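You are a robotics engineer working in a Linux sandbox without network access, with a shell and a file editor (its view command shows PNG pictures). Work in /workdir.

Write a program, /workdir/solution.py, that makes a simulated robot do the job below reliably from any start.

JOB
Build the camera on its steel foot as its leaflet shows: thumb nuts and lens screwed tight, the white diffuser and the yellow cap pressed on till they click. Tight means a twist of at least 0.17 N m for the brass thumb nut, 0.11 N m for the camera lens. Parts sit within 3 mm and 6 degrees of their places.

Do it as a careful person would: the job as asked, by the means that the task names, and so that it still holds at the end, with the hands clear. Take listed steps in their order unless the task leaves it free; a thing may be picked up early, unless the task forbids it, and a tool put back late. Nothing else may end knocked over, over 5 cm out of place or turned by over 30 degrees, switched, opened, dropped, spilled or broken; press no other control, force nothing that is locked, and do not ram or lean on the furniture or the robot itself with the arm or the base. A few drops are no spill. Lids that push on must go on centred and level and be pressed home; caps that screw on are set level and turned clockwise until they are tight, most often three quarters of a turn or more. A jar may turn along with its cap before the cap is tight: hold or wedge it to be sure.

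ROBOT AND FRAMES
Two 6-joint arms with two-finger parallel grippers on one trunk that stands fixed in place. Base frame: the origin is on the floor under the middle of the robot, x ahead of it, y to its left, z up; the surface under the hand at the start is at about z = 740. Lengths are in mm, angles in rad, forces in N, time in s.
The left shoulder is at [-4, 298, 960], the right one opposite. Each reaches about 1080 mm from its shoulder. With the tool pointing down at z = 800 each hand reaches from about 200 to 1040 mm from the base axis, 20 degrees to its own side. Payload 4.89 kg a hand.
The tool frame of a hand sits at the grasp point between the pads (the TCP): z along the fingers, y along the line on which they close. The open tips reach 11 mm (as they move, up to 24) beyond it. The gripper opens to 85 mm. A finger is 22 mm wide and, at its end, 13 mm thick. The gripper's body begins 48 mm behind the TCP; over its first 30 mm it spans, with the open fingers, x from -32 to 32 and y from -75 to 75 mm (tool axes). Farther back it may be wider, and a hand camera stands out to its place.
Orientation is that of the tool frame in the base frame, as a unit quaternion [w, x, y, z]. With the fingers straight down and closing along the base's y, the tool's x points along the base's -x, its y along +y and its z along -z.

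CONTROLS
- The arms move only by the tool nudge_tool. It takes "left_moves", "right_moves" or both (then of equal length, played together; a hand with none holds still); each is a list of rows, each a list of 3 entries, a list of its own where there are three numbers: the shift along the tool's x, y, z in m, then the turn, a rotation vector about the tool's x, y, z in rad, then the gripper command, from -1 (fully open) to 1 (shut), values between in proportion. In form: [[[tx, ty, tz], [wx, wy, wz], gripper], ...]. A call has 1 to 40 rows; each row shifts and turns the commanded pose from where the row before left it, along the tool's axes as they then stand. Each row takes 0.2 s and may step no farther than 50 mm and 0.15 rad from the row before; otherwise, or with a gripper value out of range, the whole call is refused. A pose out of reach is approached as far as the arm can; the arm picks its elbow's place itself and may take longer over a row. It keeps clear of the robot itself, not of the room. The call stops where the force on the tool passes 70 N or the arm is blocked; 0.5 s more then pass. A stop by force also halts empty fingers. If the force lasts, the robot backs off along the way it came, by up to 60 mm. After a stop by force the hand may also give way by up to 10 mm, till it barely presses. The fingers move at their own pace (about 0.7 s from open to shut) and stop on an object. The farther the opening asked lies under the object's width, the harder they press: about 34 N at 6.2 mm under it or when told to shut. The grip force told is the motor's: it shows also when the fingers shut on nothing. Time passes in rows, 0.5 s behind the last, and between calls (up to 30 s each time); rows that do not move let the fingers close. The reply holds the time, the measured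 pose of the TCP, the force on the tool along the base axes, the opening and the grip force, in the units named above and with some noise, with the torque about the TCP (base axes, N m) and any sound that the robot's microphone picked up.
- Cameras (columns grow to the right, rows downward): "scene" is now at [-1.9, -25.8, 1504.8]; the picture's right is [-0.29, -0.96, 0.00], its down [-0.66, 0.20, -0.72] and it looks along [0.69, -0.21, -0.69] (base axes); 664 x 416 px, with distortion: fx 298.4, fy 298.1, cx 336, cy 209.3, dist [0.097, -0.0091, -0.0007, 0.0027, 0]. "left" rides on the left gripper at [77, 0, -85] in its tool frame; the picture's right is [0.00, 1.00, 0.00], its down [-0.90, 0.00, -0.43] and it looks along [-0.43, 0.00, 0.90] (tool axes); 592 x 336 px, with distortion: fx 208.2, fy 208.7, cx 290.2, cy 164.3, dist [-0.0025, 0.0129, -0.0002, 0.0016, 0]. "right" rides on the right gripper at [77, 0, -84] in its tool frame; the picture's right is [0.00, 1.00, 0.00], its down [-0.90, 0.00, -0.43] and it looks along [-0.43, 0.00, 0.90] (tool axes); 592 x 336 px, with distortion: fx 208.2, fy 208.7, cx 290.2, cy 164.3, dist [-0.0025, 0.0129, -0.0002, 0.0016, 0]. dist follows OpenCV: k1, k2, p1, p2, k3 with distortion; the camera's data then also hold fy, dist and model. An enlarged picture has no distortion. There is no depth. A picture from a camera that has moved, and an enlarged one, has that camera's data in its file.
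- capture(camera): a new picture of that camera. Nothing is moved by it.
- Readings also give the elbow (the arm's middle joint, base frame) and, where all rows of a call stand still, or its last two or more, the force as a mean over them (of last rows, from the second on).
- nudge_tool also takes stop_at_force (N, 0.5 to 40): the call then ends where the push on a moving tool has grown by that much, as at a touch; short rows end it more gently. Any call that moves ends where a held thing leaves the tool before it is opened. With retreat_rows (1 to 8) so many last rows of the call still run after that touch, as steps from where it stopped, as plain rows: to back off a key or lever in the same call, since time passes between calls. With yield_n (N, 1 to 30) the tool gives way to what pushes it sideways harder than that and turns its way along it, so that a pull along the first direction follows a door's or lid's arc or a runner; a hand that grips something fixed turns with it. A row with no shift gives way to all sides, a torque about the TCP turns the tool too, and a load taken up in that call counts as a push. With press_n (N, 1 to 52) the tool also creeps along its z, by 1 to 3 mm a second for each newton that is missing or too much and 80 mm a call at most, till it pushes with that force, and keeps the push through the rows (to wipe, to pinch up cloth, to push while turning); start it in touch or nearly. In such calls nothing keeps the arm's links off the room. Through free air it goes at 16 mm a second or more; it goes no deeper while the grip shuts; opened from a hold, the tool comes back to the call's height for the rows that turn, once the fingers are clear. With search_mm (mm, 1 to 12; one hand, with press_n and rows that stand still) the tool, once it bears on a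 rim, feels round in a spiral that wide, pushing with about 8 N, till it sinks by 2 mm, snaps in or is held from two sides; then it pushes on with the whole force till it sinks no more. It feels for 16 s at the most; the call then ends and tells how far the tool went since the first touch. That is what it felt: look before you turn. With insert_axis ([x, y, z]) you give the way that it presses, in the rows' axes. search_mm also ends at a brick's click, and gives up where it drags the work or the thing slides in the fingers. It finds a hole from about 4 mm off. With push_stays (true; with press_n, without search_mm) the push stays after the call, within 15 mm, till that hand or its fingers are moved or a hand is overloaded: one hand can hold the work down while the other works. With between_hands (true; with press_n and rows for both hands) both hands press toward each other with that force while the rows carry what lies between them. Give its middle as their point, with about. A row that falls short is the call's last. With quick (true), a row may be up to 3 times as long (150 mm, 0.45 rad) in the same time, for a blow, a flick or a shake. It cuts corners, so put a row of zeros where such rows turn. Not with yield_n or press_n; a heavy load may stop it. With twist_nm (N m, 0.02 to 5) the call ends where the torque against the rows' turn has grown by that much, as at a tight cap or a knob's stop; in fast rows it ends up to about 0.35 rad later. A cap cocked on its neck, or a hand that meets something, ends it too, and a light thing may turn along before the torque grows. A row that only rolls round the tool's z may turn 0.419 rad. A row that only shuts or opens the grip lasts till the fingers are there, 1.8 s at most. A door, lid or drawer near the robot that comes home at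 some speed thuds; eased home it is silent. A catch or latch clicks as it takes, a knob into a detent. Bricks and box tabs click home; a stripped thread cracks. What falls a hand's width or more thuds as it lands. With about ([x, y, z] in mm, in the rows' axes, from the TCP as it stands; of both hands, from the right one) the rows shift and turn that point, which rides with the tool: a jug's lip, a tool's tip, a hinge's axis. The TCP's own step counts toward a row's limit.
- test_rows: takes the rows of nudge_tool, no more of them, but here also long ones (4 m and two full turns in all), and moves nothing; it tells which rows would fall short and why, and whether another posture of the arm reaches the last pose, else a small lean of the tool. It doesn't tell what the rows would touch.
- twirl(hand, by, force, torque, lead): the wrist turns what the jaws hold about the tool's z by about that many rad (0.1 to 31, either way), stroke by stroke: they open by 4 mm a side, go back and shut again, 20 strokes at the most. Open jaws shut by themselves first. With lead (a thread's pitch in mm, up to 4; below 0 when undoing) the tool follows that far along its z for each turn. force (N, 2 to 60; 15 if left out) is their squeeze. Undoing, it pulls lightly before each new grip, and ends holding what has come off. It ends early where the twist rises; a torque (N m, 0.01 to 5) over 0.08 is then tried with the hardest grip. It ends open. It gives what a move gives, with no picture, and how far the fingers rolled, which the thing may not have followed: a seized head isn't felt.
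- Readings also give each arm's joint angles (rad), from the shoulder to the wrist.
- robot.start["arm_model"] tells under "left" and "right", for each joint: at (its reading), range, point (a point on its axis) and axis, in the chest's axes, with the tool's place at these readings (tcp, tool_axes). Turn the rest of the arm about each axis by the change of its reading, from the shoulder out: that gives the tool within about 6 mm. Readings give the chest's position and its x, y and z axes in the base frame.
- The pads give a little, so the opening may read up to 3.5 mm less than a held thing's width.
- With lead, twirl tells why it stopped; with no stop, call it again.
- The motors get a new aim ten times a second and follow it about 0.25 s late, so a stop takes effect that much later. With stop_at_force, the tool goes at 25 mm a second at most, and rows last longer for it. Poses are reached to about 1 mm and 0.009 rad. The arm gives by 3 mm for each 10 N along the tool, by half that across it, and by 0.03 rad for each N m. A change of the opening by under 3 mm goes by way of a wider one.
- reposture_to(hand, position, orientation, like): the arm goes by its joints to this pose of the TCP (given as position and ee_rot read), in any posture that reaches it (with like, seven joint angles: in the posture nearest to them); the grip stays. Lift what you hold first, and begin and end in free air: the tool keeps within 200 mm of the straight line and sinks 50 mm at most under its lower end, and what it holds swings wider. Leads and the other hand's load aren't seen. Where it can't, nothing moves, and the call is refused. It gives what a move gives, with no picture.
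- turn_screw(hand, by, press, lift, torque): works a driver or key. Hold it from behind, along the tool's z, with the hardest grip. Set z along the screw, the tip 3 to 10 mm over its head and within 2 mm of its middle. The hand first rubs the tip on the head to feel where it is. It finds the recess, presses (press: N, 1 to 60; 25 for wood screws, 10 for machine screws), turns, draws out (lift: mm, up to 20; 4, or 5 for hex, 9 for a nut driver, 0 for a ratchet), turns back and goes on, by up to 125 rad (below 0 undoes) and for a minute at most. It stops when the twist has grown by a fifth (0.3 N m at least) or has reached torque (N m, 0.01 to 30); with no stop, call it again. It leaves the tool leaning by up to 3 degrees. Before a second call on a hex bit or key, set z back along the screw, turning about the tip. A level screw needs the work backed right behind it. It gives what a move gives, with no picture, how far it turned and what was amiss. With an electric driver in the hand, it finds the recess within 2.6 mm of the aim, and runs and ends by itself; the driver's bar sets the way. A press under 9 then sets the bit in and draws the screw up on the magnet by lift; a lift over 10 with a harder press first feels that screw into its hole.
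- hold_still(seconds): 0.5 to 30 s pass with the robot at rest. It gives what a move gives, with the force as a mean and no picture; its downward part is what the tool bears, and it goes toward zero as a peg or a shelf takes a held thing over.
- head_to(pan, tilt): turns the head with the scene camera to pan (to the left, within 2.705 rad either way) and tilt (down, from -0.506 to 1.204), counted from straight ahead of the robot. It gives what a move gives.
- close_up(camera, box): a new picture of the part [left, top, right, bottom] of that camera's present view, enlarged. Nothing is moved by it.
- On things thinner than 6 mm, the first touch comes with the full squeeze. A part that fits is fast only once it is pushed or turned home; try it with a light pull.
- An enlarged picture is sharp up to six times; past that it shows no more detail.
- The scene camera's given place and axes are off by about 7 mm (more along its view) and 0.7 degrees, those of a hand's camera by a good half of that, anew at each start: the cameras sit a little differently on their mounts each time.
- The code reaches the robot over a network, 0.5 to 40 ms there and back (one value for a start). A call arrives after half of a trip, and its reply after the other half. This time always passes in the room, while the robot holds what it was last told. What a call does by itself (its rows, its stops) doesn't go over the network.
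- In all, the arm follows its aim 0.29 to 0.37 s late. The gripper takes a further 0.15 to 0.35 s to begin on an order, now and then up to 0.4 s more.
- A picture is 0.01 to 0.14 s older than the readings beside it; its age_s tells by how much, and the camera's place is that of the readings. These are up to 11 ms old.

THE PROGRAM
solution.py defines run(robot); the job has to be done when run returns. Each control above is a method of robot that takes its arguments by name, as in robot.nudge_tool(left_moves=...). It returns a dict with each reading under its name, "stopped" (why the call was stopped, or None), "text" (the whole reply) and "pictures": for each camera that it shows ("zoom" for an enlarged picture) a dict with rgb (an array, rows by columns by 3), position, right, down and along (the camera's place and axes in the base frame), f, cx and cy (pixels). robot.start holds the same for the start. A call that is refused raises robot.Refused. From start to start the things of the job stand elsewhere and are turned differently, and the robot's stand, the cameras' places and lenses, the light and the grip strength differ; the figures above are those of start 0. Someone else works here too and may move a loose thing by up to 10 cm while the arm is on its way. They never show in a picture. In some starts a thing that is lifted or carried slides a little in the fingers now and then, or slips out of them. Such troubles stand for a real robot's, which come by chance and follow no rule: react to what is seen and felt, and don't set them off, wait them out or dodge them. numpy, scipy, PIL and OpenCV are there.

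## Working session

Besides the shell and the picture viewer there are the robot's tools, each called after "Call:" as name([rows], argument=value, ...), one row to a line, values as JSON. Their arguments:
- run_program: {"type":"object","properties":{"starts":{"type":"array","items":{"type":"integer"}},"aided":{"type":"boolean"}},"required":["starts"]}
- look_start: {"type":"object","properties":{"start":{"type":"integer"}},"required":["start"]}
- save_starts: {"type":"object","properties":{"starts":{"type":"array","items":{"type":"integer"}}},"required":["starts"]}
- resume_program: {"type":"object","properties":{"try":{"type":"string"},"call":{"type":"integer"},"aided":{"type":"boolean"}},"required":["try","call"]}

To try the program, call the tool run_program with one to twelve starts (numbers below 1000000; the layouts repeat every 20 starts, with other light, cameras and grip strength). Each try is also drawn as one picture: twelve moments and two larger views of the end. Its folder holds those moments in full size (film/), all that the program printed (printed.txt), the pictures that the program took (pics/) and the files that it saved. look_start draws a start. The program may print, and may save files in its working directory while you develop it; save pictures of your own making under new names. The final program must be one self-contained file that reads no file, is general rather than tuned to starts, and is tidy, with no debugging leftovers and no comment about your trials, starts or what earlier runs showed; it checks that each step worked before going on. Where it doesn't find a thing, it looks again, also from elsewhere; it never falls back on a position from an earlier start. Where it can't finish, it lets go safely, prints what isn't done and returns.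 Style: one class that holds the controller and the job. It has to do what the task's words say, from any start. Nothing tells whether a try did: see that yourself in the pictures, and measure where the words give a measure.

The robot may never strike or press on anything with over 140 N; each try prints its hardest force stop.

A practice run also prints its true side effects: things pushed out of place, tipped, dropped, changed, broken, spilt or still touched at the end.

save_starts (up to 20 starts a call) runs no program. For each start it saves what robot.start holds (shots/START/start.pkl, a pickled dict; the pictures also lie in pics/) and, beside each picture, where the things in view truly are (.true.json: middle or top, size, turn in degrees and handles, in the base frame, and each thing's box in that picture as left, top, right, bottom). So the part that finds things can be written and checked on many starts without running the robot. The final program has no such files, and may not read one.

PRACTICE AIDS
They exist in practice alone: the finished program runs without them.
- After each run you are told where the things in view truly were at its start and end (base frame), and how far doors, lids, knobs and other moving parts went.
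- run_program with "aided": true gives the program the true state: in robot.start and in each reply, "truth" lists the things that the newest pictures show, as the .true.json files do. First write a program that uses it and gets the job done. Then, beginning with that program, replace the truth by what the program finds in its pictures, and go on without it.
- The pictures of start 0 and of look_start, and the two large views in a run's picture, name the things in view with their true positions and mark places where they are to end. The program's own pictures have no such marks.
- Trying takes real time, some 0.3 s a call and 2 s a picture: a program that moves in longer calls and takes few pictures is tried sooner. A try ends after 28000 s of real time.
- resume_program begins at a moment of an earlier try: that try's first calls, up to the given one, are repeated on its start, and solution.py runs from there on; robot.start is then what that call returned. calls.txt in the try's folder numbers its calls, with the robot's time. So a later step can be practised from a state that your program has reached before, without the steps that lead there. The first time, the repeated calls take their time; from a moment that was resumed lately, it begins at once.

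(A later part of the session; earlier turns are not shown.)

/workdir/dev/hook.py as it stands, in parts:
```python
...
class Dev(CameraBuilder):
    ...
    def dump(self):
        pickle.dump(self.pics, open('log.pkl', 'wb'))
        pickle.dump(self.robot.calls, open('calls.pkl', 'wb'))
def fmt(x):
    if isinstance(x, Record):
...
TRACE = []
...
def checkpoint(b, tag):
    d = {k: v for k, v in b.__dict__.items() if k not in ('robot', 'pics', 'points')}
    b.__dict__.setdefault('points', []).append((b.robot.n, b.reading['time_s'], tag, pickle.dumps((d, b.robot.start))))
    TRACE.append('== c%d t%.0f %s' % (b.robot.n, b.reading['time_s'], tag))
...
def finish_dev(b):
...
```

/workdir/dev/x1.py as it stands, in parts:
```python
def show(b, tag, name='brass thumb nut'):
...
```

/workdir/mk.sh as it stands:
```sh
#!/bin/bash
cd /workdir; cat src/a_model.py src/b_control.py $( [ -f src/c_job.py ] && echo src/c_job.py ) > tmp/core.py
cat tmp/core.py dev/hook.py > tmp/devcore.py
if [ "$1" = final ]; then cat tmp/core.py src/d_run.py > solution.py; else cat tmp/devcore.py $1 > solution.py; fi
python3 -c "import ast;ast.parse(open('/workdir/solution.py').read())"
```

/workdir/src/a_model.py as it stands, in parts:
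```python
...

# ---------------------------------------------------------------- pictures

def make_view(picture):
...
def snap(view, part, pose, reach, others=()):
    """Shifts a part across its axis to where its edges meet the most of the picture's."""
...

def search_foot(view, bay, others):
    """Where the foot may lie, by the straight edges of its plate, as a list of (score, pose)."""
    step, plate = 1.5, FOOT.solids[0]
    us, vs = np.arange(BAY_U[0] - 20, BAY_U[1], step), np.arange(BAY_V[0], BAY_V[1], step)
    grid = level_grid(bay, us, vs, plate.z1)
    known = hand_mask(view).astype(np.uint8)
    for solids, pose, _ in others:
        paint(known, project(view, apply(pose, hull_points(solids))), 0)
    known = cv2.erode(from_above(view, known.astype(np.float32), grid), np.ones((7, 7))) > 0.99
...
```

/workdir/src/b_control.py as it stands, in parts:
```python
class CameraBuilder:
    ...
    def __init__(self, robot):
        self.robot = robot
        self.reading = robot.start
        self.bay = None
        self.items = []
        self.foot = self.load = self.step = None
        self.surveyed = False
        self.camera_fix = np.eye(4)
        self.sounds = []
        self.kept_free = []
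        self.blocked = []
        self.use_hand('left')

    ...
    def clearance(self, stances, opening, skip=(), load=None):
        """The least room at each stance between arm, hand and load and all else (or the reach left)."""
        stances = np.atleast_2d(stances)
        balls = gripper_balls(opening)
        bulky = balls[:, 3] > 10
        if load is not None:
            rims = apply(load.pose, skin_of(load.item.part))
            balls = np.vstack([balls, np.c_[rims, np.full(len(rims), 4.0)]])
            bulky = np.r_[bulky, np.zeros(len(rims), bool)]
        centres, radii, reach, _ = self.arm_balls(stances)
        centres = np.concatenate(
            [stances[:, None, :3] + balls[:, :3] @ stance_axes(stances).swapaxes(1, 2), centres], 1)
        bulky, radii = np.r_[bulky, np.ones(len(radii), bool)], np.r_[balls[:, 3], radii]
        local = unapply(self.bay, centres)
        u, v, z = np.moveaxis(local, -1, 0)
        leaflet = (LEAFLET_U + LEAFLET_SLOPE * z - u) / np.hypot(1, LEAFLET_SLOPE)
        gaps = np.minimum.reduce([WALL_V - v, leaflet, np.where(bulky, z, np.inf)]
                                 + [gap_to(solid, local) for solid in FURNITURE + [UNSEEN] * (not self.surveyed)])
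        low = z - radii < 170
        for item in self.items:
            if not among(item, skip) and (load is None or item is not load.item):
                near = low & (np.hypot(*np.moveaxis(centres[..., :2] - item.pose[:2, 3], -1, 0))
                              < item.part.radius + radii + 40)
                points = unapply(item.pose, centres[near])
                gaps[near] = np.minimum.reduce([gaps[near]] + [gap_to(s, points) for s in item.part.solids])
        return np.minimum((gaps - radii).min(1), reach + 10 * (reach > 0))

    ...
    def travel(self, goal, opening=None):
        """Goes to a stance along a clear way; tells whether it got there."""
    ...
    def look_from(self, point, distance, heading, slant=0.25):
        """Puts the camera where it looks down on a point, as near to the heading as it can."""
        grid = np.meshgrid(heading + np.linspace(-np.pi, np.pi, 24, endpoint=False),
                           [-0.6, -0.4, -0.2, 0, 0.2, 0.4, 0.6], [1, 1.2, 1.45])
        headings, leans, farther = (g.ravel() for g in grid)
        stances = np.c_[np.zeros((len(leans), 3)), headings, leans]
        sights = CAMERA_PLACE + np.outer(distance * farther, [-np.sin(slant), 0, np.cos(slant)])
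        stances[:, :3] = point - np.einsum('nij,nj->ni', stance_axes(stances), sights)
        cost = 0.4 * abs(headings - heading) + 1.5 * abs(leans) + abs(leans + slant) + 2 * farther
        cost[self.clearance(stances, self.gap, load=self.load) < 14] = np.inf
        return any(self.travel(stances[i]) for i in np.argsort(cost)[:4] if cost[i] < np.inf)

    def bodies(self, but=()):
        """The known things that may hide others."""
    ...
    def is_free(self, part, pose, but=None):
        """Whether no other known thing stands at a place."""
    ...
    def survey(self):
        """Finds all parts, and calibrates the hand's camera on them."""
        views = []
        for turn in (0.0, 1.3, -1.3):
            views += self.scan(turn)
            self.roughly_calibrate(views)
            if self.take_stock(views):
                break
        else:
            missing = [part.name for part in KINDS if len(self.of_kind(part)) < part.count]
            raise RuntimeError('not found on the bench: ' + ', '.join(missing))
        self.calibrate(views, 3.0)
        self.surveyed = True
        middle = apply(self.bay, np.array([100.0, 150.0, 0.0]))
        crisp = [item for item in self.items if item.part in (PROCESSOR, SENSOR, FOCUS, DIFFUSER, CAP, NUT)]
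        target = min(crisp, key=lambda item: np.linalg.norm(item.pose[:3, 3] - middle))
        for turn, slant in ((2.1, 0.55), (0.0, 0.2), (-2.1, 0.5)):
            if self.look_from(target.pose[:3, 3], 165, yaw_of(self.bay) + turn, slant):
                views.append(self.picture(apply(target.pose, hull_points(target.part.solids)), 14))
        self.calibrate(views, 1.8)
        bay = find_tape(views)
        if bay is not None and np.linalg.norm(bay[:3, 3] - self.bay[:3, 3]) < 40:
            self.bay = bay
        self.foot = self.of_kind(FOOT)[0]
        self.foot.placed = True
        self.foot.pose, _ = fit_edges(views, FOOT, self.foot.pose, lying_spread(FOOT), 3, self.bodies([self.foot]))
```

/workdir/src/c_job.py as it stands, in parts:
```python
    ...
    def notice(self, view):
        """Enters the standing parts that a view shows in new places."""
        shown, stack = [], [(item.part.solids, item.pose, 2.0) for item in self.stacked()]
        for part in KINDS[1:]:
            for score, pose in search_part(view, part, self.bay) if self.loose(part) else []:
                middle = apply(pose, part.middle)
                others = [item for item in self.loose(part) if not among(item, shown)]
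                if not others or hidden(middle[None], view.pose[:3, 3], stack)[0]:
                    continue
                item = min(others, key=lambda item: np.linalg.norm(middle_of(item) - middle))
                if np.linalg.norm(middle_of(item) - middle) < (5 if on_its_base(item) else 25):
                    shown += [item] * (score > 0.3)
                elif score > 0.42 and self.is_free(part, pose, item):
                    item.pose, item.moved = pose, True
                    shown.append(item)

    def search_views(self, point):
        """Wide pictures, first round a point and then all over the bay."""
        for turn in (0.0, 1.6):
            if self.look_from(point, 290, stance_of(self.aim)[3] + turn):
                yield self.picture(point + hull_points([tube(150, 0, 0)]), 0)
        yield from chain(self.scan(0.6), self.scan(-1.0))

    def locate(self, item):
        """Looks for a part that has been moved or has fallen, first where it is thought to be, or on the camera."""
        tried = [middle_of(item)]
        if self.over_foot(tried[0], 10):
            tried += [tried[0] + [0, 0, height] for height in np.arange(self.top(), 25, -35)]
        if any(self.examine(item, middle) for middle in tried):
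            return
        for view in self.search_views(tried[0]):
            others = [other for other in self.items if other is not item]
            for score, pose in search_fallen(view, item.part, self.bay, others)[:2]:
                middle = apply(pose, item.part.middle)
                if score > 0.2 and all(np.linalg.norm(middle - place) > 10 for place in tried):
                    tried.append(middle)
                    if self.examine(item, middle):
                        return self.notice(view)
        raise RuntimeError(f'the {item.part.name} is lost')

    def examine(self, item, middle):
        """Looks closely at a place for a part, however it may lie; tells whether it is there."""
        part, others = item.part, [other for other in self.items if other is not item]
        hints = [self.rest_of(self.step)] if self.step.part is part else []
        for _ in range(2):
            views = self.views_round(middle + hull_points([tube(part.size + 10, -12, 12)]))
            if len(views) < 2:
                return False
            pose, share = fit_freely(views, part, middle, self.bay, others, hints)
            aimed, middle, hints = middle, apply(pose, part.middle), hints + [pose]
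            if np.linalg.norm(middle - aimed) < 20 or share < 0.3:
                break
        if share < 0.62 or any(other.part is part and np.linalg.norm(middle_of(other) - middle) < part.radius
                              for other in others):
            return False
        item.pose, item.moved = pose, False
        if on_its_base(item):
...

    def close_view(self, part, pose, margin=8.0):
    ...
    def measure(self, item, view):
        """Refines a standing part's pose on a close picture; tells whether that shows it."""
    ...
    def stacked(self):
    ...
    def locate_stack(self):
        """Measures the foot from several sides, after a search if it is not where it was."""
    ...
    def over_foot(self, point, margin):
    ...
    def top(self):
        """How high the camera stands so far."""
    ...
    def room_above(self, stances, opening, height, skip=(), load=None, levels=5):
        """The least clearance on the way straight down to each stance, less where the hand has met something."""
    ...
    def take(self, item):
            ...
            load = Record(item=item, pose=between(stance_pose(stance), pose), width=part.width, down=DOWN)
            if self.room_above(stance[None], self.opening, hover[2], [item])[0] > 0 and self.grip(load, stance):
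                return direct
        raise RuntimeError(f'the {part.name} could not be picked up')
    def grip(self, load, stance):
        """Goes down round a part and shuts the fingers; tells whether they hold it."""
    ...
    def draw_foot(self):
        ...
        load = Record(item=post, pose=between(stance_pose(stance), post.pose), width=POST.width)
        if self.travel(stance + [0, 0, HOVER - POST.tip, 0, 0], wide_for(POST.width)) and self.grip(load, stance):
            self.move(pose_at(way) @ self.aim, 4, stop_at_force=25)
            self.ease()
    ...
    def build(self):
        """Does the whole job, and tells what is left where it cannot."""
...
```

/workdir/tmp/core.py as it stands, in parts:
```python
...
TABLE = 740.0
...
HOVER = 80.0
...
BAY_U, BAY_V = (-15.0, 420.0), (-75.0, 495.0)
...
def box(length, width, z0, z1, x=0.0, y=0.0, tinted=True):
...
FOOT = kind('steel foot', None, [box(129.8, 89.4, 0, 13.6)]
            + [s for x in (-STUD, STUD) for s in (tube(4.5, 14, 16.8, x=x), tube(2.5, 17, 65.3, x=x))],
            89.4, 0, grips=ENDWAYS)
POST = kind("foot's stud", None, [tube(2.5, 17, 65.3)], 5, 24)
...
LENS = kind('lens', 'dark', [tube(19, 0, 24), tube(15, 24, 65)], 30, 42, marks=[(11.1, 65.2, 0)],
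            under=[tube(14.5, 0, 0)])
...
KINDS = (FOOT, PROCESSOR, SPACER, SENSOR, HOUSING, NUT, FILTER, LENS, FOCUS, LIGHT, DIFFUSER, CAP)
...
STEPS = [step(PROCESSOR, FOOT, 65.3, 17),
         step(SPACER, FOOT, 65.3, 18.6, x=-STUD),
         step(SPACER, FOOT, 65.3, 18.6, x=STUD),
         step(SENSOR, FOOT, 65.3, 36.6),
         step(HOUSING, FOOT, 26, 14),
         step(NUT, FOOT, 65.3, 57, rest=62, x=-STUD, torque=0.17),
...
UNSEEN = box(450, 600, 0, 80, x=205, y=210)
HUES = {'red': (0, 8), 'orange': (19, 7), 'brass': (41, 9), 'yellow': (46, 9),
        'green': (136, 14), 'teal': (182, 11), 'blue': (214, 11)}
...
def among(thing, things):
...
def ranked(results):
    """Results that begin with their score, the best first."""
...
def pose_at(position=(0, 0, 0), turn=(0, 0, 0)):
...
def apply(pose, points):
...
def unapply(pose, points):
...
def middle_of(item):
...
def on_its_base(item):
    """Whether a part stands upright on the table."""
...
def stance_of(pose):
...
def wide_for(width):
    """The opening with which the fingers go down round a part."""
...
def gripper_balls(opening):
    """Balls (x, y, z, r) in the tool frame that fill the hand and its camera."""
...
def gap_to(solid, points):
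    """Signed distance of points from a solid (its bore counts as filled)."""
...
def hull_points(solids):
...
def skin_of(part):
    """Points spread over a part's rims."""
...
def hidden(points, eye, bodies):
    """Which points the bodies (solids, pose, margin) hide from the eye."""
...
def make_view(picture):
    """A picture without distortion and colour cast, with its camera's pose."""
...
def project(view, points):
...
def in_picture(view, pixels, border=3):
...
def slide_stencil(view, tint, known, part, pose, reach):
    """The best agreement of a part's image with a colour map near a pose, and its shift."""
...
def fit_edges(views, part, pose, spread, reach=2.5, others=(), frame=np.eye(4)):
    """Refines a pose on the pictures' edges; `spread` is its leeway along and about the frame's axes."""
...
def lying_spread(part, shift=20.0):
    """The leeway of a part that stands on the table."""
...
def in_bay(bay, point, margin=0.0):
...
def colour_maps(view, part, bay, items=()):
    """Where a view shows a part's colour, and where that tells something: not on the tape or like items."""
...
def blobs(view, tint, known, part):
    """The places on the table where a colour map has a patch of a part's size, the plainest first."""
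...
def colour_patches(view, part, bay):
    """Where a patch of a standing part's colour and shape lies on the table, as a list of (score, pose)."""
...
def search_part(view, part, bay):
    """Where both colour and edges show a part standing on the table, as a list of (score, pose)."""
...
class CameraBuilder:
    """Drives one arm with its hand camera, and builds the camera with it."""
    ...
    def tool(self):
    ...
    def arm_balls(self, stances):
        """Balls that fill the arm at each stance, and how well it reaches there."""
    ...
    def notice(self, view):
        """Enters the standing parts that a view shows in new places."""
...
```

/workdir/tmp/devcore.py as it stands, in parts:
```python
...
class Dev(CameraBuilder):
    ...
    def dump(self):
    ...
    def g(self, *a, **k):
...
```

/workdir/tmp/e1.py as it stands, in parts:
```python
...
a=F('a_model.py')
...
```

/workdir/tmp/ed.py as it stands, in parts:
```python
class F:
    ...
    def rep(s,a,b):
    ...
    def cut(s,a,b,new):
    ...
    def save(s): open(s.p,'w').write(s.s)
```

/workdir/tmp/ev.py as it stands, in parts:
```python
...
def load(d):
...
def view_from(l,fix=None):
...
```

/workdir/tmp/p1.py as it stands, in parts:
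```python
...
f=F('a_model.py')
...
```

```bash
cd /workdir && export OMP_NUM_THREADS=1 OPENBLAS_NUM_THREADS=1; python3 - <<'E'
import pickle,numpy as np
exec(open('tmp/core.py').read())
for r in ('025_start132','028_start132'):
    L=pickle.load(open('runs/%s/log.pkl'%r,'rb'))
    last=None
    for i,p in enumerate(L):
        s=str([x[1][:3,3].round(0) for x in p['items'] if KINDS[x[0]] is LENS])
        if s!=last: print(r,i,p['tag'],s)
        last=s
L=pickle.load(open('runs/028_start132/log.pkl','rb'))
for i in range(8,17):
    p=L[i]; print(i,p['tag'],[x['centre'] for x in p['truth'] if x['name']=='camera lens'], p['reading']['right_position'])
E
grep -n -i "lens" runs/025_start132/trace.txt | head -8 | cut -c1-200; cat tmp/ov.py
```

```text
025_start132 0 c0 build []
025_start132 8 c15 survey [array([ 852., -180.,  740.])]
025_start132 69 c307 close_view [array([ 852., -181.,  740.])]
025_start132 71 c326 close_view [array([ 743., -270.,  797.])]
025_start132 73 c330 take [array([ 744., -269.,  797.])]
028_start132 0 c0 build []
028_start132 8 c15 survey [array([ 852., -180.,  740.])]
8 c15 survey [[851.0, -181.0, 772.0]] [572.4, -334.4, 795.7]
9 c17 survey [[851.0, -181.0, 772.0]] [602.8, -365.8, 817.8]
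10 c19 survey [[851.0, -181.0, 772.0]] [574.8, -335.2, 800.0]
11 c21 views_round [[851.0, -181.0, 772.0]] [745.3, -269.9, 846.2]
12 c23 views_round [[851.0, -181.0, 772.0]] [743.9, -270.8, 846.8]
13 c25 views_round [[851.0, -181.0, 772.0]] [744.6, -271.1, 843.9]
14 c28 take [[817.0, -126.0, 772.0]] [979.5, -201.0, 847.5]
15 c29 close_view [[817.0, -126.0, 772.0]] [979.5, -201.0, 847.5]
16 c42 take [[817.0, -126.0, 772.0]] [821.6, -437.2, 843.5]
139:c298 measure(lens@<851.7 -180.4 740.0>,v68) -> True
147:c313 feed(step:lens) -> True F[-1.2, -0.7, -0.8] gap 29.5 held [ 743.38 -270.33   60.  ] STOP
148:c313 put(step:lens) -> True
152:c323 screw(step:lens) -> True
154:c327 inspect(lens@<743.5 -269.6 797.4>,step:lens) -> True
"""overlay: run a b [cols]"""
from ev import *
d=sorted(glob.glob('/workdir/runs/*'+sys.argv[1]+'*'))[-1];L,k=load(d);ims=[];lab=[]
idx=[int(a) for a in sys.argv[2].split(',')] if ':' not in sys.argv[2] else range(*map(int,sys.argv[2].split(':')))
for i in idx:
    if i>=len(L): break
    l=L[i];v=view_from(l);im=np.clip(v.rgb*min(1.8,120/np.median(v.rgb)),0,255).astype('u1')
    if len(sys.argv)<=5:
      for ki,pose,placed in (L[i+1] if i+1<len(L) and not l['load'] else l)['items']:
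        if (not l['load'] or ki!=l['load'][0] or placed) and in_picture(v,project(v,pose[:3,3]),-200): draw(v,KINDS[ki],pose,im)
      if l['load']: draw(v,KINDS[l['load'][0]],v.tool@l['load'][1],im,(255,0,255))
    ims.append(im);lab.append(f"{i} {l['tag']}")
mont(ims,int(sys.argv[3]) if len(sys.argv)>3 else 3,'/workdir/tmp/m.png',float(sys.argv[4]) if len(sys.argv)>4 else 1,lab)
```

```bash
cd /workdir/tmp && export OMP_NUM_THREADS=1 OPENBLAS_NUM_THREADS=1; cat ev.py | head -40; python3 ov.py 028_start132 14,16,80,82 2 0.9
```

```text
import sys,pickle,glob,time,re;sys.path[:0]=['/workdir/tmp']
from devcore import *
from bench import bench,things
from mont import mont
def load(d):
    return pickle.load(open(d+'/log.pkl','rb')),int(re.search(r'start(\d+)',d).group(1))
def view_from(l,fix=None):
    v=make_view(l['pic']);h=l['hand'];r=l['reading'];w,x,y,z=r[h+'_ee_rot']
    v.tool=pose_at(r[h+'_position']);v.tool[:3,:3]=v.pose[:3,:3]@CAMERA_AXES.T
    v.told[:3,3]=apply(v.tool,CAMERA_PLACE);v.pose=v.told@(l['fix'] if fix is None else fix)
    v.hand=[(gripper_solids(r[h+'_opening']),v.tool,1.0)];return v
def truth_items(k):
    return [Record(part=TRUE[t['name']],pose=pose_at(t['centre'][:2]+[740],[0,0,np.radians(t['yaw'])]),placed=False) for t in things(k%20) if t['name'] in TRUE]
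def draw(v,part,pose,im=None,col=(0,255,0),scale=1):
    im=np.clip(v.rgb,0,255).astype('u1') if im is None else im
    p=edges_of(part,unapply(pose,v.pose[:3,3]))[0];s=edges_seen(v,part,pose)
    for x,y in (project(v,apply(pose,p[s]))+.5)*scale-.5:
        if 0<=x<im.shape[1]-1 and 0<=y<im.shape[0]-1: im[int(round(y)),int(round(x))]=col
    return im
```

View /workdir/tmp/m.png

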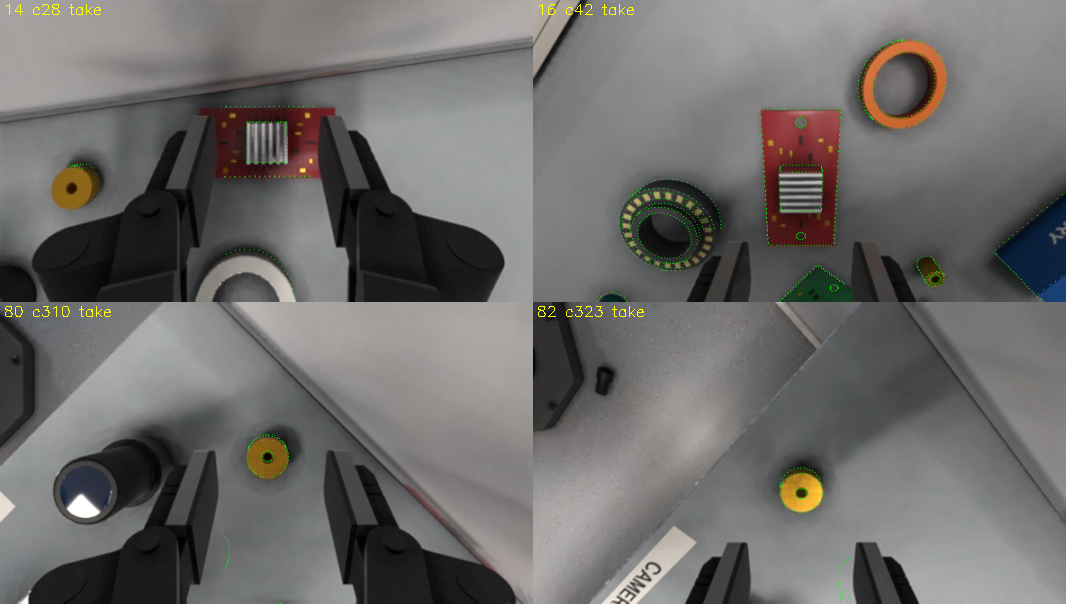

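```bash
cd /workdir/tmp && export OMP_NUM_THREADS=1 OPENBLAS_NUM_THREADS=1; python3 - <<'E'
from ev import *
L,k=load('/workdir/runs/028_start132')
l=L[80];v=view_from(l);bay=l['bay']
print('uv',unapply(bay,np.array([817,-126,740.])),unapply(bay,np.array([851,-181,740.])))
maps=colour_maps(v,LENS,bay)
print('blobs',[(p.round(),unapply(bay,p).round()) for p in blobs(v,*maps,LENS)][:6])
print([(s,p[:3,3]) for s,p in colour_patches(v,LENS,bay)])
print([(s,p[:3,3]) for s,p in search_part(v,LENS,bay)])
print(slide_stencil(v,*maps,LENS,pose_at([817,-126,740]),3), fit_edges([v],LENS,pose_at([817,-126,740]),lying_spread(LENS),1.5)[1])
cv2.imwrite('m.png',np.hstack([maps[0],maps[1]])*255)
E
```

```text
uv [ 62.87 381.28   0.  ] [125.79 366.4    0.  ]
blobs [(array([756., -75., 772.]), array([-16., 374.,  32.])), (array([ 817., -126.,  772.]), array([ 62., 381.,  32.])), (array([ 907., -108.,  772.]), array([114., 457.,  32.])), (array([ 969., -135.,  772.]), array([176., 482.,  32.]))]
[(0.5433002675720191, array([ 817.98, -124.42,  740.  ]))]
[(0.419204691573825, array([ 817.34, -126.97,  740.  ]))]
(0.5392919170597921, array([ 5.26, -2.63])) 0.7994947713829818[ WARN:0@1.153] global loadsave.cpp:1063 imwrite_ Unsupported depth image for selected encoder is fallbacked to CV_8U.
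```

```bash
cd /workdir/tmp && export OMP_NUM_THREADS=1 OPENBLAS_NUM_THREADS=1; cat > t_notice.py <<'E'
from ev import *
from multiprocessing import Pool
def one(d):
    L,k=load(d); out=[]; fp=[]; rng=np.random.default_rng(k)
    for i,l in enumerate(L or []):
        if i<11 or l['load'] or not (l['tag'].endswith('take') or l['tag'].endswith('search_views')): continue
        v=view_from(l);bay=l['bay']
        items=[Record(part=KINDS[a],pose=p,placed=c) for a,p,c in l['items']]
        for it in items:
            if it.placed or not on_its_base(it): continue
            others=[(o.part.solids,o.pose,2.0) for o in items if o is not it]
            for fake in (0,1):
                pose=it.pose
                if fake:
                    for _ in range(30):
                        pose=pose_at([*rng.uniform(-120,120,2),0])@it.pose
                        if in_bay(bay,pose[:3,3],-20) and all(np.linalg.norm(o.pose[:2,3]-pose[:2,3])>o.part.radius*.8+it.part.radius for o in items): break
                    else: continue
                pts=apply(pose,skin_of(it.part))
                if unapply(v.pose,pts)[:,2].min()<40: continue
                vis=(in_picture(v,project(v,pts))&~hidden(pts,v.pose[:3,3],v.hand+others)).mean()
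                if vis<.5: continue
                c=slide_stencil(v,*colour_maps(v,it.part,bay),it.part,pose,4)[0]
                e=fit_edges([v],it.part,pose,lying_spread(it.part),2,others)[1]
                out.append((d[-12:],i,it.part.name,fake,vis,c,e,unapply(v.pose,pose[:3,3])[2]/v.f))
        stack=[(o.part.solids,o.pose,2.0) for o in items if o.placed]
        for part in KINDS[1:]:
            loose=[o for o in items if o.part is part and not o.placed]
            if not loose: continue
            for s,p in search_part(v,part,bay):
                m=apply(p,part.middle)
                if hidden(m[None],v.pose[:3,3],stack)[0]: continue
                dist=min(np.linalg.norm(middle_of(o)-m) for o in loose)
                free=all(gap_to(o.part.solids[0],unapply(o.pose,p[:3,3]+[0,0,1]))>.4*part.width for o in items if o.part is not part or o.placed)
                fp.append((d[-12:],i,part.name,s,dist,free))
    return out,fp
if __name__=='__main__':
    ds=sorted(glob.glob('/workdir/runs/02[5]*')+glob.glob('/workdir/runs/028*'))
    with Pool(2) as P: R=P.map(one,ds,1)
    pickle.dump(R,open('notice.pkl','wb'))
E
time python3 t_notice.py; python3 - <<'E'
import pickle,numpy as np
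R=pickle.load(open('/workdir/tmp/notice.pkl','rb'))
A=[x for r in R for x in r[0]];F=[x for r in R for x in r[1]]
for n in sorted({a[2] for a in A}):
    t=np.array([a[4:] for a in A if a[2]==n and not a[3] and a[4]>.85]);f=np.array([a[4:] for a in A if a[2]==n and a[3] and a[4]>.85])
    q=lambda x,ps:np.percentile(x,ps).round(2)
    print('%-16s n%3d col%s edge%s | n%3d col%s edge%s'%(n,len(t),q(t[:,1],[0,5,50]),q(t[:,2],[0,5,50]),len(f),q(f[:,1],[50,95,100]),q(f[:,2],[50,95,100])))
print([(f[0][:3]+f[0][-3:],f[1],f[2],round(f[3],2),round(f[4])) for f in F if f[4]>5 and f[5] and f[3]>.22])
for n in sorted({a[2] for a in F}): print(n,np.percentile([f[3] for f in F if f[2]==n and f[4]<5],[5,25,50]).round(2),end='; ')
E
```

```text
colour filter    n 39 col[0.72 0.77 0.85] edge[0.51 0.63 0.9 ] | n 42 col[0. 0. 0.] edge[0.   0.16 0.22]
diffuser         n 35 col[0.51 0.64 0.78] edge[0.94 0.95 0.96] | n 22 col[0.   0.04 0.07] edge[0.   0.07 0.18]
dust cap         n 44 col[0.41 0.6  0.96] edge[0.82 0.86 0.97] | n 44 col[0.   0.06 0.11] edge[0.01 0.11 0.19]
focus ring       n 35 col[0.84 0.9  0.92] edge[0.75 0.9  0.97] | n 27 col[0.   0.04 0.08] edge[0.02 0.12 0.14]
housing          n 20 col[0.83 0.89 0.9 ] edge[0.89 0.94 0.97] | n  5 col[0. 0. 0.] edge[0.09 0.13 0.13]
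lens             n 39 col[0.   0.   0.75] edge[0.   0.01 0.8 ] | n 24 col[0.   0.11 0.14] edge[0.05 0.16 0.23]
light ring       n 51 col[0.   0.71 0.99] edge[0.   0.61 0.92] | n 32 col[0.   0.02 0.05] edge[0.02 0.08 0.1 ]
processor board  n 29 col[0.   0.33 0.87] edge[0.01 0.5  0.99] | n  9 col[0.   0.07 0.12] edge[0.15 0.27 0.27]
sensor board     n 37 col[0.5  0.59 0.72] edge[0.86 0.92 0.97] | n  9 col[0. 0. 0.] edge[0.03 0.16 0.16]
spacer           n 58 col[0.   0.4  0.83] edge[0.   0.64 0.93] | n 36 col[0.   0.16 0.27] edge[0.01 0.2  0.3 ]
thumb nut        n 88 col[0.   0.81 0.94] edge[0.   0.87 0.96] | n 74 col[0.   0.   0.13] edge[0.01 0.21 0.41]
[('025127', 19, 'dust cap', 0.22, 13), ('025130', 59, 'thumb nut', 0.9, 73), ('025131', 19, 'lens', 0.24, 27), ('025133', 30, 'spacer', 0.77, 96), ('025134', 25, 'processor board', 0.87, 83), ('025134', 52, 'spacer', 0.92, 16), ('025135', 19, 'processor board', 0.75, 91), ('025135', 58, 'dust cap', 0.23, 8), ('025136', 57, 'dust cap', 0.84, 68), ('025136', 63, 'lens', 0.33, 10), ('025136', 65, 'lens', 0.29, 8), ('025137', 26, 'spacer', 0.76, 99), ('028127', 64, 'thumb nut', 0.5, 94), ('028128', 133, 'light ring', 0.76, 215), ('028132', 36, 'housing', 0.25, 17), ('028132', 80, 'lens', 0.42, 63)]
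colour filter [0.35 0.5  0.73]; diffuser [0.32 0.49 0.66]; dust cap [0.33 0.6  0.85]; focus ring [0.36 0.52 0.85]; housing [0.26 0.52 0.86]; lens [0.31 0.51 0.58]; light ring [0.34 0.71 0.89]; processor board [0.49 0.69 0.85]; sensor board [0.42 0.54 0.66]; spacer [0.45 0.7  0.76]; thumb nut [0.42 0.83 0.89]; 
real	3m45.232s
user	6m58.139s
sys	0m6.499s
```

```bash
cd /workdir/tmp && export OMP_NUM_THREADS=1 OPENBLAS_NUM_THREADS=1; python3 - <<'E'
import pickle,numpy as np
R=pickle.load(open('/workdir/tmp/notice.pkl','rb'))
A=[x for r in R for x in r[0]]
print([(a[0][:3]+a[0][-3:],a[1],a[2][:6],*np.round(a[4:7],2).tolist()) for a in A if not a[3] and a[5]<.3])
E
cat > t_notice2.py <<'E'
from ev import *
from multiprocessing import Pool
def one(d):
    L,k=load(d); out=[]
    if not L or len(L)<15: return out
    j=[i for i,l in enumerate(L) if 'views_round' in l['tag']][0]; ref=L[j]
    items=[Record(part=KINDS[a],pose=p,placed=c) for a,p,c in ref['items']]
    for i,l in enumerate(L[:j]):
        if 'scan' not in l['tag']: continue
        v=view_from(l,ref['fix']);bay=ref['bay']
        for it in items:
            if it.part is FOOT: continue
            others=[(o.part.solids,o.pose,2.0) for o in items if o is not it]
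            pts=apply(it.pose,skin_of(it.part))
            vis=(in_picture(v,project(v,pts))&~hidden(pts,v.pose[:3,3],v.hand+others)).mean()
            if vis<.5: continue
            c=slide_stencil(v,*colour_maps(v,it.part,bay),it.part,it.pose,4)[0]
            e=fit_edges([v],it.part,it.pose,lying_spread(it.part),2,others)[1]
            out.append((d[-12:],i,it.part.name,0,vis,c,e,unapply(v.pose,it.pose[:3,3])[2]/v.f))
    return out
if __name__=='__main__':
    ds=sorted(p[:-8] for p in glob.glob('/workdir/runs/02*/log.pkl')+glob.glob('/workdir/runs/01[49]*/log.pkl'))
    with Pool(2) as P: A=sum(P.map(one,ds,1),[])
    for n in sorted({a[2] for a in A}):
        t=np.array([a[4:] for a in A if a[2]==n and a[4]>.8]); q=lambda x,ps:np.percentile(x,ps).round(2)
        print('%-16s n%3d col%s edge%s res%s'%(n,len(t),q(t[:,1],[0,5,50]),q(t[:,2],[0,5,50]),q(t[:,3],[5,50,100])))
    print([(a[0][:3]+a[0][-3:],a[1],a[2][:6],*np.round(a[4:8],2).tolist()) for a in A if a[5]<.25 and a[4]>.7])
E
python3 t_notice2.py; grep -n "SLIP" ../runs/028_start129/trace.txt | cut -c1-150; tail -12 ../runs/028_start129/trace.txt | cut -c1-170
```

```text
[('025129', 14, 'thumb ', 0.61, 0.19, 0.67), ('025130', 59, 'thumb ', 1.0, 0.0, 0.0), ('025131', 62, 'diffus', 0.55, 0.26, 0.88), ('025131', 97, 'light ', 1.0, 0.0, 0.0), ('025131', 104, 'light ', 1.0, 0.0, 0.0), ('025132', 23, 'sensor', 0.79, 0.27, 0.97), ('025133', 30, 'spacer', 1.0, 0.0, 0.0), ('025134', 25, 'proces', 1.0, 0.0, 0.01), ('025134', 48, 'thumb ', 1.0, 0.0, 0.37), ('025135', 19, 'proces', 1.0, 0.0, 0.2), ('025135', 19, 'spacer', 1.0, 0.29, 0.6), ('025137', 26, 'spacer', 1.0, 0.14, 0.03), ('028126', 56, 'housin', 0.5, 0.0, 0.28), ('028126', 57, 'housin', 0.51, 0.0, 0.34), ('028132', 97, 'lens', 1.0, 0.0, 0.0), ('028132',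 102, 'lens', 1.0, 0.0, 0.01), ('028132', 109, 'lens', 1.0, 0.0, 0.0), ('028133', 92, 'housin', 0.65, 0.0, 0.27), ('028133', 93, 'housin', 0.55, 0.0, 0.4)]
88:c177 SLIP at [554.4, 366.8, 840.0] t335 stopped in row 4 (le
95:c187 SLIP at [535.8, 387.6, 853.9] t400 stopped in row 1 (le
c169 INJECT gap 0.0 TRUE housing
c169 put(step:housing) -> False
c170 catches() -> False F[-0.1, -0.1, 0.1] gap 0.0 held [554.67 367.57  77.9 ]
c177 SLIP at [554.4, 366.8, 840.0] t335 stopped in row 4 (le
   free [v48,v49,v50] [535.7  382.28 740.88] tilt 109 share 0.42
   free [v51,v52,v53] [532.51 379.33 790.99] tilt 43 share 0.90
c185 examine(housing@<554.7 367.6 740.1>,[554.68 367.61 764.37]) -> True
c185 locate(housing@<554.7 367.6 740.1>) -> None
c185 set_aside() -> None
c185 fell_into_place(housing@<547.7 372.9 773.1>,step:housing) -> False
c187 SLIP at [535.8, 387.6, 853.9] t400 stopped in row 1 (le
c187 drag_out(housing@<547.7 372.9 773.1>) -> False F[0.3, 0.5, 0.2] gap 0.0 STOP stopped in row 1 (left hand): the held thing left the tool; the commanded pose is now thmultiprocessing.pool.RemoteTraceback: 
"""
Traceback (most recent call last):
  File "/workdir/tmp/t_notice2.py", line 6, in one
    j=[i for i,l in enumerate(L) if 'views_round' in l['tag']][0]; ref=L[j]
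      ~~~~~~~~~~~~~~~~~~~~~~~~~~~~~~~~~~~~~~~~~~~~~~~~~~~~~~~~^^^
IndexError: list index out of range
"""

The above exception was the direct cause of the following exception:

Traceback (most recent call last):
  File "/workdir/tmp/t_notice2.py", line 23, in <module>
    with Pool(2) as P: A=sum(P.map(one,ds,1),[])
                             ~~~~~^^^^^^^^^^
IndexError: list index out of range
```

```bash
cd /workdir/tmp && export OMP_NUM_THREADS=1 OPENBLAS_NUM_THREADS=1; sed -i "s/    if not L or len(L)<15: return out/    if not L or len(L)<15 or 'scan' not in L[3]['tag']: return out/" t_notice2.py; python3 t_notice2.py; cat > t_cover.py <<'E'
from ev import *
rng=np.random.default_rng(0);res=[]
for d in sorted(glob.glob('/workdir/runs/025*')):
    L,k=load(d)
    for i,l in enumerate(L):
        if i<11 or l['load'] or not l['tag'].endswith('take'): continue
        v=view_from(l);bay=l['bay']
        w=Record(pose=v.pose,f=208*1.11,centre=np.array([290,164.]),size=np.array([592,336]),hand=v.hand)
        items=[Record(part=KINDS[a],pose=p,placed=c) for a,p,c in l['items']]
        foot=[o for o in items if o.part is FOOT][0].pose[:2,3]; hand=v.tool[:2,3]
        for it in items:
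            if it.placed or np.linalg.norm(it.pose[:2,3]-hand)<25: continue
            for _ in range(3):
                a=rng.uniform(0,6.28);pose=pose_at(rng.uniform(50,100)*np.array([np.cos(a),np.sin(a),0]))@it.pose
                if not in_bay(bay,pose[:3,3],-20): continue
                s=np.clip((pose[:2,3]-hand)@(foot-hand)/((foot-hand)@(foot-hand)),0,1); cor=np.linalg.norm(hand+s*(foot-hand)-pose[:2,3])<60
                others=[(o.part.solids,o.pose,2.0) for o in items if o is not it]
                r=[]
                for view in (v,w):
                    for p in (it.pose,pose):
                        pts=apply(p,skin_of(it.part))
                        r.append((in_picture(view,project(view,pts))&~hidden(pts,v.pose[:3,3],v.hand+others)).mean()>.8)
                res.append([cor,*r])
R=np.array(res)
for name,S in (('all',R),('corridor',R[R[:,0]])):
    print(name,len(S),'window new %.2f either %.2f | full new %.2f either %.2f'%(S[:,2].mean(),(S[:,1]|S[:,2]).mean(),S[:,4].mean(),(S[:,3]|S[:,4]).mean()))
E
python3 t_cover.py
```

```text
all 3165 window new 0.07 either 0.14 | full new 0.25 either 0.42
corridor 389 window new 0.22 either 0.37 | full new 0.28 either 0.54multiprocessing.pool.RemoteTraceback: 
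"""
Traceback (most recent call last):
  File "/workdir/tmp/t_notice2.py", line 6, in one
    j=[i for i,l in enumerate(L) if 'views_round' in l['tag']][0]; ref=L[j]
      ~~~~~~~~~~~~~~~~~~~~~~~~~~~~~~~~~~~~~~~~~~~~~~~~~~~~~~~~^^^
IndexError: list index out of range
"""

The above exception was the direct cause of the following exception:

Traceback (most recent call last):
  File "/workdir/tmp/t_notice2.py", line 23, in <module>
    with Pool(2) as P: A=sum(P.map(one,ds,1),[])
                             ~~~~~^^^^^^^^^^
IndexError: list index out of range
```

```bash
cd /workdir/tmp && export OMP_NUM_THREADS=1 OPENBLAS_NUM_THREADS=1; cat > t_cover2.py <<'E'
from ev import *
rng=np.random.default_rng(0);res=[];seq=[]
for d in sorted(glob.glob('/workdir/runs/025*')):
    L,k=load(d); pts=pickle.load(open(d+'/points.pkl','rb')); dd,start=pickle.loads(pts[0][3])
    b=CameraBuilder.__new__(CameraBuilder); b.__dict__.update(dd); sc=make_view(start['pictures']['scene']); eye=sc.pose[:3,3]
    px=project(sc,apply(b.bay,np.array([(u,v,0) for u in BAY_U for v in BAY_V])))
    print(k,b.hand,eye.round(),px.min(0).round(),px.max(0).round(),end=' ')
    n=[]
    for i,l in enumerate(L):
        if i<11 or l['load'] or not l['tag'].endswith('take'): continue
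        v=view_from(l);bay=l['bay'];st=stance_of(v.tool)
        c,r,_,_=b.arm_balls(st[None]);g=gripper_balls(40);c=c[0];up=[b.arm.base+s*(c[3]-b.arm.base) for s in np.linspace(0,1,6)]
        C=np.vstack([c,apply(v.tool,g[:,:3]),up]);R=np.r_[r,g[:,3],[65]*6]+12
        def seen(p):
            ray=p-eye;ray/=np.linalg.norm(ray,axis=1,keepdims=True)
            return (np.linalg.norm(np.cross(ray[:,None],C-eye),axis=2)>R).all(1)
        items=[Record(part=KINDS[a],pose=p,placed=c) for a,p,c in l['items']]
        foot=[o for o in items if o.part is FOOT][0].pose[:2,3]; hand=v.tool[:2,3]
        for it in items:
            if it.placed or np.linalg.norm(it.pose[:2,3]-hand)<25: continue
            for _ in range(3):
                a=rng.uniform(0,6.28);pose=pose_at(rng.uniform(50,100)*np.array([np.cos(a),np.sin(a),0]))@it.pose
                if not in_bay(bay,pose[:3,3],-20): continue
                s=np.clip((pose[:2,3]-hand)@(foot-hand)/((foot-hand)@(foot-hand)),0,1); cor=np.linalg.norm(hand+s*(foot-hand)-pose[:2,3])<60
                others=[(o.part.solids,o.pose,2.0) for o in items if o is not it]
                r=[]
                for p in (it.pose,pose):
                    q=apply(p,skin_of(it.part)); r.append((seen(q)&~hidden(q,eye,others)).mean()>.8)
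                res.append([cor,*r]); n.append(r[0])
    print('%.2f'%np.mean(n))
R=np.array(res)
for name,S in (('all',R),('corridor',R[R[:,0]])):
    print(name,len(S),'old %.2f new %.2f either %.2f'%(S[:,1].mean(),S[:,2].mean(),(S[:,1]|S[:,2]).mean()))
E
python3 t_cover2.py
```

```text
126 left [ -14.   45. 1500.] [240. 144.] [425. 269.] 0.79
127 right [   1.  -20. 1507.] [262. 166.] [421. 270.] 0.90
128 right [  -4.  -29. 1503.] [242. 157.] [405. 260.] 0.77
129 left [ -14.   43. 1498.] [255. 143.] [445. 276.] 0.80
130 right [  -2.  -26. 1505.] [251. 163.] [414. 269.] 0.84
131 left [  -6.   36. 1505.] [227. 162.] [406. 276.] 0.71
132 right [ -19.  -49. 1497.] [200. 145.] [351. 224.] 0.86
133 left [  -5.   30. 1503.] [215. 154.] [409. 277.] 0.77
134 right [   1.  -16. 1506.] [266. 161.] [417. 260.] 0.67
135 right [  -2.  -25. 1505.] [253. 161.] [417. 268.] 0.67
136 right [  -2.  -24. 1504.] [237. 150.] [419. 267.] 0.79
137 left [ -14.   45. 1500.] [232. 137.] [434. 275.] 0.63
all 3165 old 0.76 new 0.64 either 0.82
corridor 389 old 0.85 new 0.43 either 0.91
```

```bash
cd /workdir && cp -r src src_v5 && cat tmp/ed.py && cd tmp && python3 - <<'E'
from ed import *
f=F('a_model.py')
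f.rep('''def search_foot(view, bay, others):''','''def shows(view, part, pose, bay, others):
    """Whether a picture has a part's colour or its edges at a pose."""
    if part.tint and slide_stencil(view, *colour_maps(view, part, bay), part, pose, 6)[0] > 0.3:
        return True
    return fit_edges([view], part, snap(view, part, pose, 5, others), lying_spread(part), 2.5, others)[1] > 0.45


def search_foot(view, bay, others):''')
f.rep('''# ---------------------------------------------------------------- pictures
''','''def behind_balls(points, eye, centres, radii):
    """Which points some balls hide from the eye."""
    rays = (points - eye) / np.linalg.norm(points - eye, axis=1, keepdims=True)
    return (np.linalg.norm(np.cross(rays[:, None], centres - eye), axis=2) < radii).any(1)


# ---------------------------------------------------------------- pictures
''')
f.save() if hasattr(f,'save') else None
E
grep -n "def shows\|def behind_balls" ../src/a_model.py
```

```text
class F:
    def __init__(s,p): s.p='/workdir/src/'+p;s.s=open(s.p).read()
    def rep(s,a,b):
        assert s.s.count(a)==1,(s.s.count(a),a)
        s.s=s.s.replace(a,b);s.save()
    def cut(s,a,b,new):
        assert s.s.count(a)==1,(s.s.count(a),a)
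        i=s.s.index(a);j=s.s.index(b,i+1) if b else len(s.s);s.s=s.s[:i]+new+s.s[j:];s.save()
    def save(s): open(s.p,'w').write(s.s)
403:def behind_balls(points, eye, centres, radii):
884:def shows(view, part, pose, bay, others):
```

```bash
cd /workdir/tmp && python3 - <<'E'
from ed import *
f=F('c_job.py')
f.rep('''                elif score > 0.42 and self.is_free(part, pose, item):''','''                elif score > 0.35 and self.is_free(part, pose, item):''')
f.rep('''    def search_views(self, point):''','''    def overview(self):
        """An enlarged picture of the bay from the head's camera, which is lined up on the parts at first use."""
        whole = make_view(self.robot.start['pictures']['scene'])
        pixels = project(whole, apply(self.bay, np.array(list(product(BAY_U, BAY_V, (0, 60))))))
        window = np.clip([pixels.min(0), pixels.max(0)], 0, whole.size).astype(int).ravel().tolist()
        view = make_view(self.robot.close_up(camera='scene', box=window)['pictures']['zoom'])
        if self.head_fix is None:
            matches = [slide_stencil(view, *colour_maps(view, item.part, self.bay), item.part, item.pose, 35)
                       for item in self.items if item.part.tint in HUES]
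            self.head_fix = np.median([shift for _, shift in ranked(matches)[:5]], axis=0)
        view.centre = view.centre + self.head_fix
        return view

    def missed(self):
        """The things on the bench that the head's camera has a free view of, and does not show."""
        view, hand = self.overview(), gripper_balls(self.gap)
        (centres,), radii, _, _ = self.arm_balls(stance_of(self.tool)[None])
        centres = np.vstack([centres, np.linspace(self.arm.base, centres[3], 6), apply(self.tool, hand[:, :3])])
        radii, eye = np.r_[radii, [65] * 6, hand[:, 3]] + 12, view.pose[:3, 3]
        for item in self.items:
            if on_its_base(item) and not item.moved and not among(item.pose, self.vouched):
                part, own = (self.stack(), self.stacked()) if item is self.foot else (item.part, [item])
                points, others = apply(item.pose, skin_of(part)), self.bodies(own)
                covered = behind_balls(points, eye, centres, radii) | hidden(points, eye, others)
                if covered.mean() < 0.2 and not shows(view, part, item.pose, self.bay, others):
                    yield item

    def all_in_place(self):
        """Whether the head's camera misses nothing; what it misses is looked for with the hand's."""
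        missed = list(self.missed())
        for item in missed:
            if item is self.foot:
                self.locate_stack()
            elif not (self.look_from(middle_of(item), 175, stance_of(self.aim)[3])
                      and self.measure(item, self.close_view(item.part, item.pose))):
                self.locate(item)
            self.vouched.append(item.pose)
        return not missed

    def search_views(self, point):''')
f.rep('''            if self.room_above(stance[None], self.opening, hover[2], [item])[0] > 0 and self.grip(load, stance):
''','''            if self.all_in_place() and self.room_above(stance[None], self.opening, hover[2], [item])[0] > 0 \\
                    and self.grip(load, stance):
''')
f.rep('''        if self.travel(stance + [0, 0, HOVER - POST.tip, 0, 0], wide_for(POST.width)) and self.grip(load, stance):
''','''        if self.travel(stance + [0, 0, HOVER - POST.tip, 0, 0], wide_for(POST.width)) and self.all_in_place() \\
                and self.grip(load, stance):
''')
f.rep('''        if share < 0.62 or any(other.part is part and np.linalg.norm(middle_of(other) - middle) < part.radius
                              for other in others):
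            return False
''','''        twin = any(other.part is part and np.linalg.norm(middle_of(other) - middle) < part.radius for other in others)
        if share < 0.62 or twin or apply(pose, hull_points(part.solids))[:, 2].min() < TABLE - 12:
            return False
''')
f=F('b_control.py')
f.rep('''        self.camera_fix = np.eye(4)
        self.sounds = []
''','''        self.camera_fix, self.head_fix = np.eye(4), None
        self.sounds = []
        self.vouched = []
''')
E
python3 - <<'E'
import pickle
C=pickle.load(open('/workdir/runs/028_start129/calls.pkl','rb'))
for n,name,k,r in C:
    if 168<=n<=188: print(n,name,len(k.get('left_moves',[])),k.get('left_moves',[[0,0,0]])[0][2],r.get('left_opening'),r.get('left_force'),str(r.get('stopped'))[:130])
E
```

```text
168 nudge_tool 3 -0.6000000000000001 68.4 [0.9, -0.3, -0.3] None
169 nudge_tool 1 1.0 0.0 [0.2, -0.4, 0.0] None
170 nudge_tool 1 1.0 0.0 [-0.1, -0.1, 0.1] None
171 nudge_tool 1 -0.5294117647058822 65.7 [-0.5, -0.4, -0.4] None
172 nudge_tool 3 -0.5294117647058822 65.7 [-0.8, -0.1, -0.6] None
173 nudge_tool 5 -0.5294117647058822 65.7 [-0.8, 0.1, -0.3] None
174 close_up 0 0 None None None
175 nudge_tool 17 -0.5294117647058822 65.7 [-0.5, -2.3, 9.6] None
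176 close_up 0 0 None None None
177 nudge_tool 31 -0.5294117647058822 65.1 [0.8, 0.1, 1.9] stopped in row 4 (left hand): the held thing left the tool; the commanded pose is now the measured one
178 nudge_tool 29 -0.5294117647058822 65.1 [-0.1, 0.0, 2.6] None
179 close_up 0 0 None None None
180 nudge_tool 2 -0.5294117647058822 65.1 [-0.3, -0.2, -0.4] None
181 close_up 0 0 None None None
182 nudge_tool 14 -0.5294117647058822 65.1 [-0.6, -0.4, 0.3] None
183 close_up 0 0 None None None
184 nudge_tool 17 -0.5294117647058822 65.1 [0.0, 0.8, 0.3] None
185 close_up 0 0 None None None
186 nudge_tool 1 1.0 0.0 [0.3, 0.4, 4.6] None
187 nudge_tool 1 1.0 0.0 [0.3, 0.5, 0.2] stopped in row 1 (left hand): the held thing left the tool; the commanded pose is now the measured one
188 nudge_tool 1 0.788235294117647 10.1 [-0.2, -0.5, -0.4] None
```

```bash
cd /workdir/tmp && python3 - <<'E'
from ed import *
f=F('c_job.py')
f.cut('''    def locate(self, item):''','''        for view in self.search_views(tried[0]):
            others''','''    def locate(self, item):
        """Finds a part that has been moved or has fallen, keeping clear of where it may be perched on the camera."""
        places, across = [middle_of(item)], 2 * item.part.size + 30
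        if self.over_foot(places[0], 10):
            places += [places[0] + [0, 0, height] for height in np.arange(self.top(), 25, -35)]
            self.unseen = [box(across, across, 0, self.top() + item.part.height, *unapply(self.bay, places[0])[:2])]
        if not any(self.examine(item, place) for place in places):
            self.search_for(item, places)
        self.unseen = []

    def search_for(self, item, tried):
        """Looks all over the bay for a part that is at none of the places tried."""
''')
f=F('b_control.py')
f.rep('''        self.surveyed = False
''','''        self.unseen = [UNSEEN]
''')
f.rep('''FURNITURE + [UNSEEN] * (not self.surveyed)]''','''FURNITURE + self.unseen]''')
f.rep('''        self.surveyed = True
''','''        self.unseen = []
''')
f.rep('''[1, 1.2, 1.45])''','''[1, 1.2, 1.45, 1.75])''')
E
grep -n surveyed ../src/*.py ../dev/hook.py t_plan.py; cd ..; python3 - <<'E'
s=open('dev/hook.py').read()
if '_shows' not in s:
    s+='''
_shows = shows
def shows(view, part, pose, bay, others):
    r = _shows(view, part, pose, bay, others)
    c = slide_stencil(view, *colour_maps(view, part, bay), part, pose, 6)[0] if part.tint else 0
    if c < 0.45 or not r:
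        TRACE.append('   shows %s col %.2f edge %.2f %s' % (part.name, c, fit_edges([view], part, snap(view, part, pose, 5, others), lying_spread(part), 2.5, others)[1], r))
    SHOWN.append(part.name)
    return r
SHOWN = []
_overview = CameraBuilder.overview
def overview(self):
    v = _overview(self)
    self.__dict__.setdefault('overs', []).append(dict(n=self.robot.n, rgb=v.rgb.astype('f2'), pose=v.pose, f=v.f, centre=v.centre, bay=self.bay, tool=self.tool, items=[(KINDS.index(i.part), i.pose, i.placed) for i in self.items]))
    return v
Dev.overview = overview
_aip = CameraBuilder.all_in_place
def all_in_place(self):
    SHOWN.clear(); r = _aip(self); TRACE.append('c%d all_in_place %s checked %d of %d' % (self.robot.n, r, len(SHOWN), sum(on_its_base(i) for i in self.items))); return r
Dev.all_in_place = all_in_place
'''
    s=s.replace("pickle.dump(self.robot.calls, open('calls.pkl', 'wb'))","pickle.dump(self.robot.calls, open('calls.pkl', 'wb'))\n        pickle.dump(self.__dict__.get('overs'), open('overs.pkl', 'wb'))").replace("('robot', 'pics', 'points')","('robot', 'pics', 'points', 'overs')")
    open('dev/hook.py','w').write(s)
E
cat > dev/r_short.py <<'E'
"""practice only: the first two steps"""
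del STEPS[2:]
def run(robot):
    b = Dev(robot)
    try: b.build()
    except Exception: print(traceback.format_exc()[-700:]); TRACE.append(traceback.format_exc())
    finish_dev(b)
E
./mk.sh dev/r_short.py; cat tmp/sm.sh
```

```text
../src/a_model.py:119:# Beside the bay: a wiring panel, its leads, and a window sill. UNSEEN fills it till it is surveyed.
#!/bin/bash
# summary of notable trace lines of a run
for d in /workdir/runs/$1*; do echo "--- $(basename $d) $(tail -1 $d/printed.txt | cut -c1-150)"; awk '/^== /{st=$NF} /SLIP|   free|search|sank|feed.*False|put.*False|inspect.*False|press_home|draw_foot|make_room|lift_off|grip.*False|check_load.*False|measure\(.*False|pop|crack|Error|70 N|blocked/{print st": "$0}' $d/trace.txt | cut -c1-${2:-150} | head -${3:-14}; done
```

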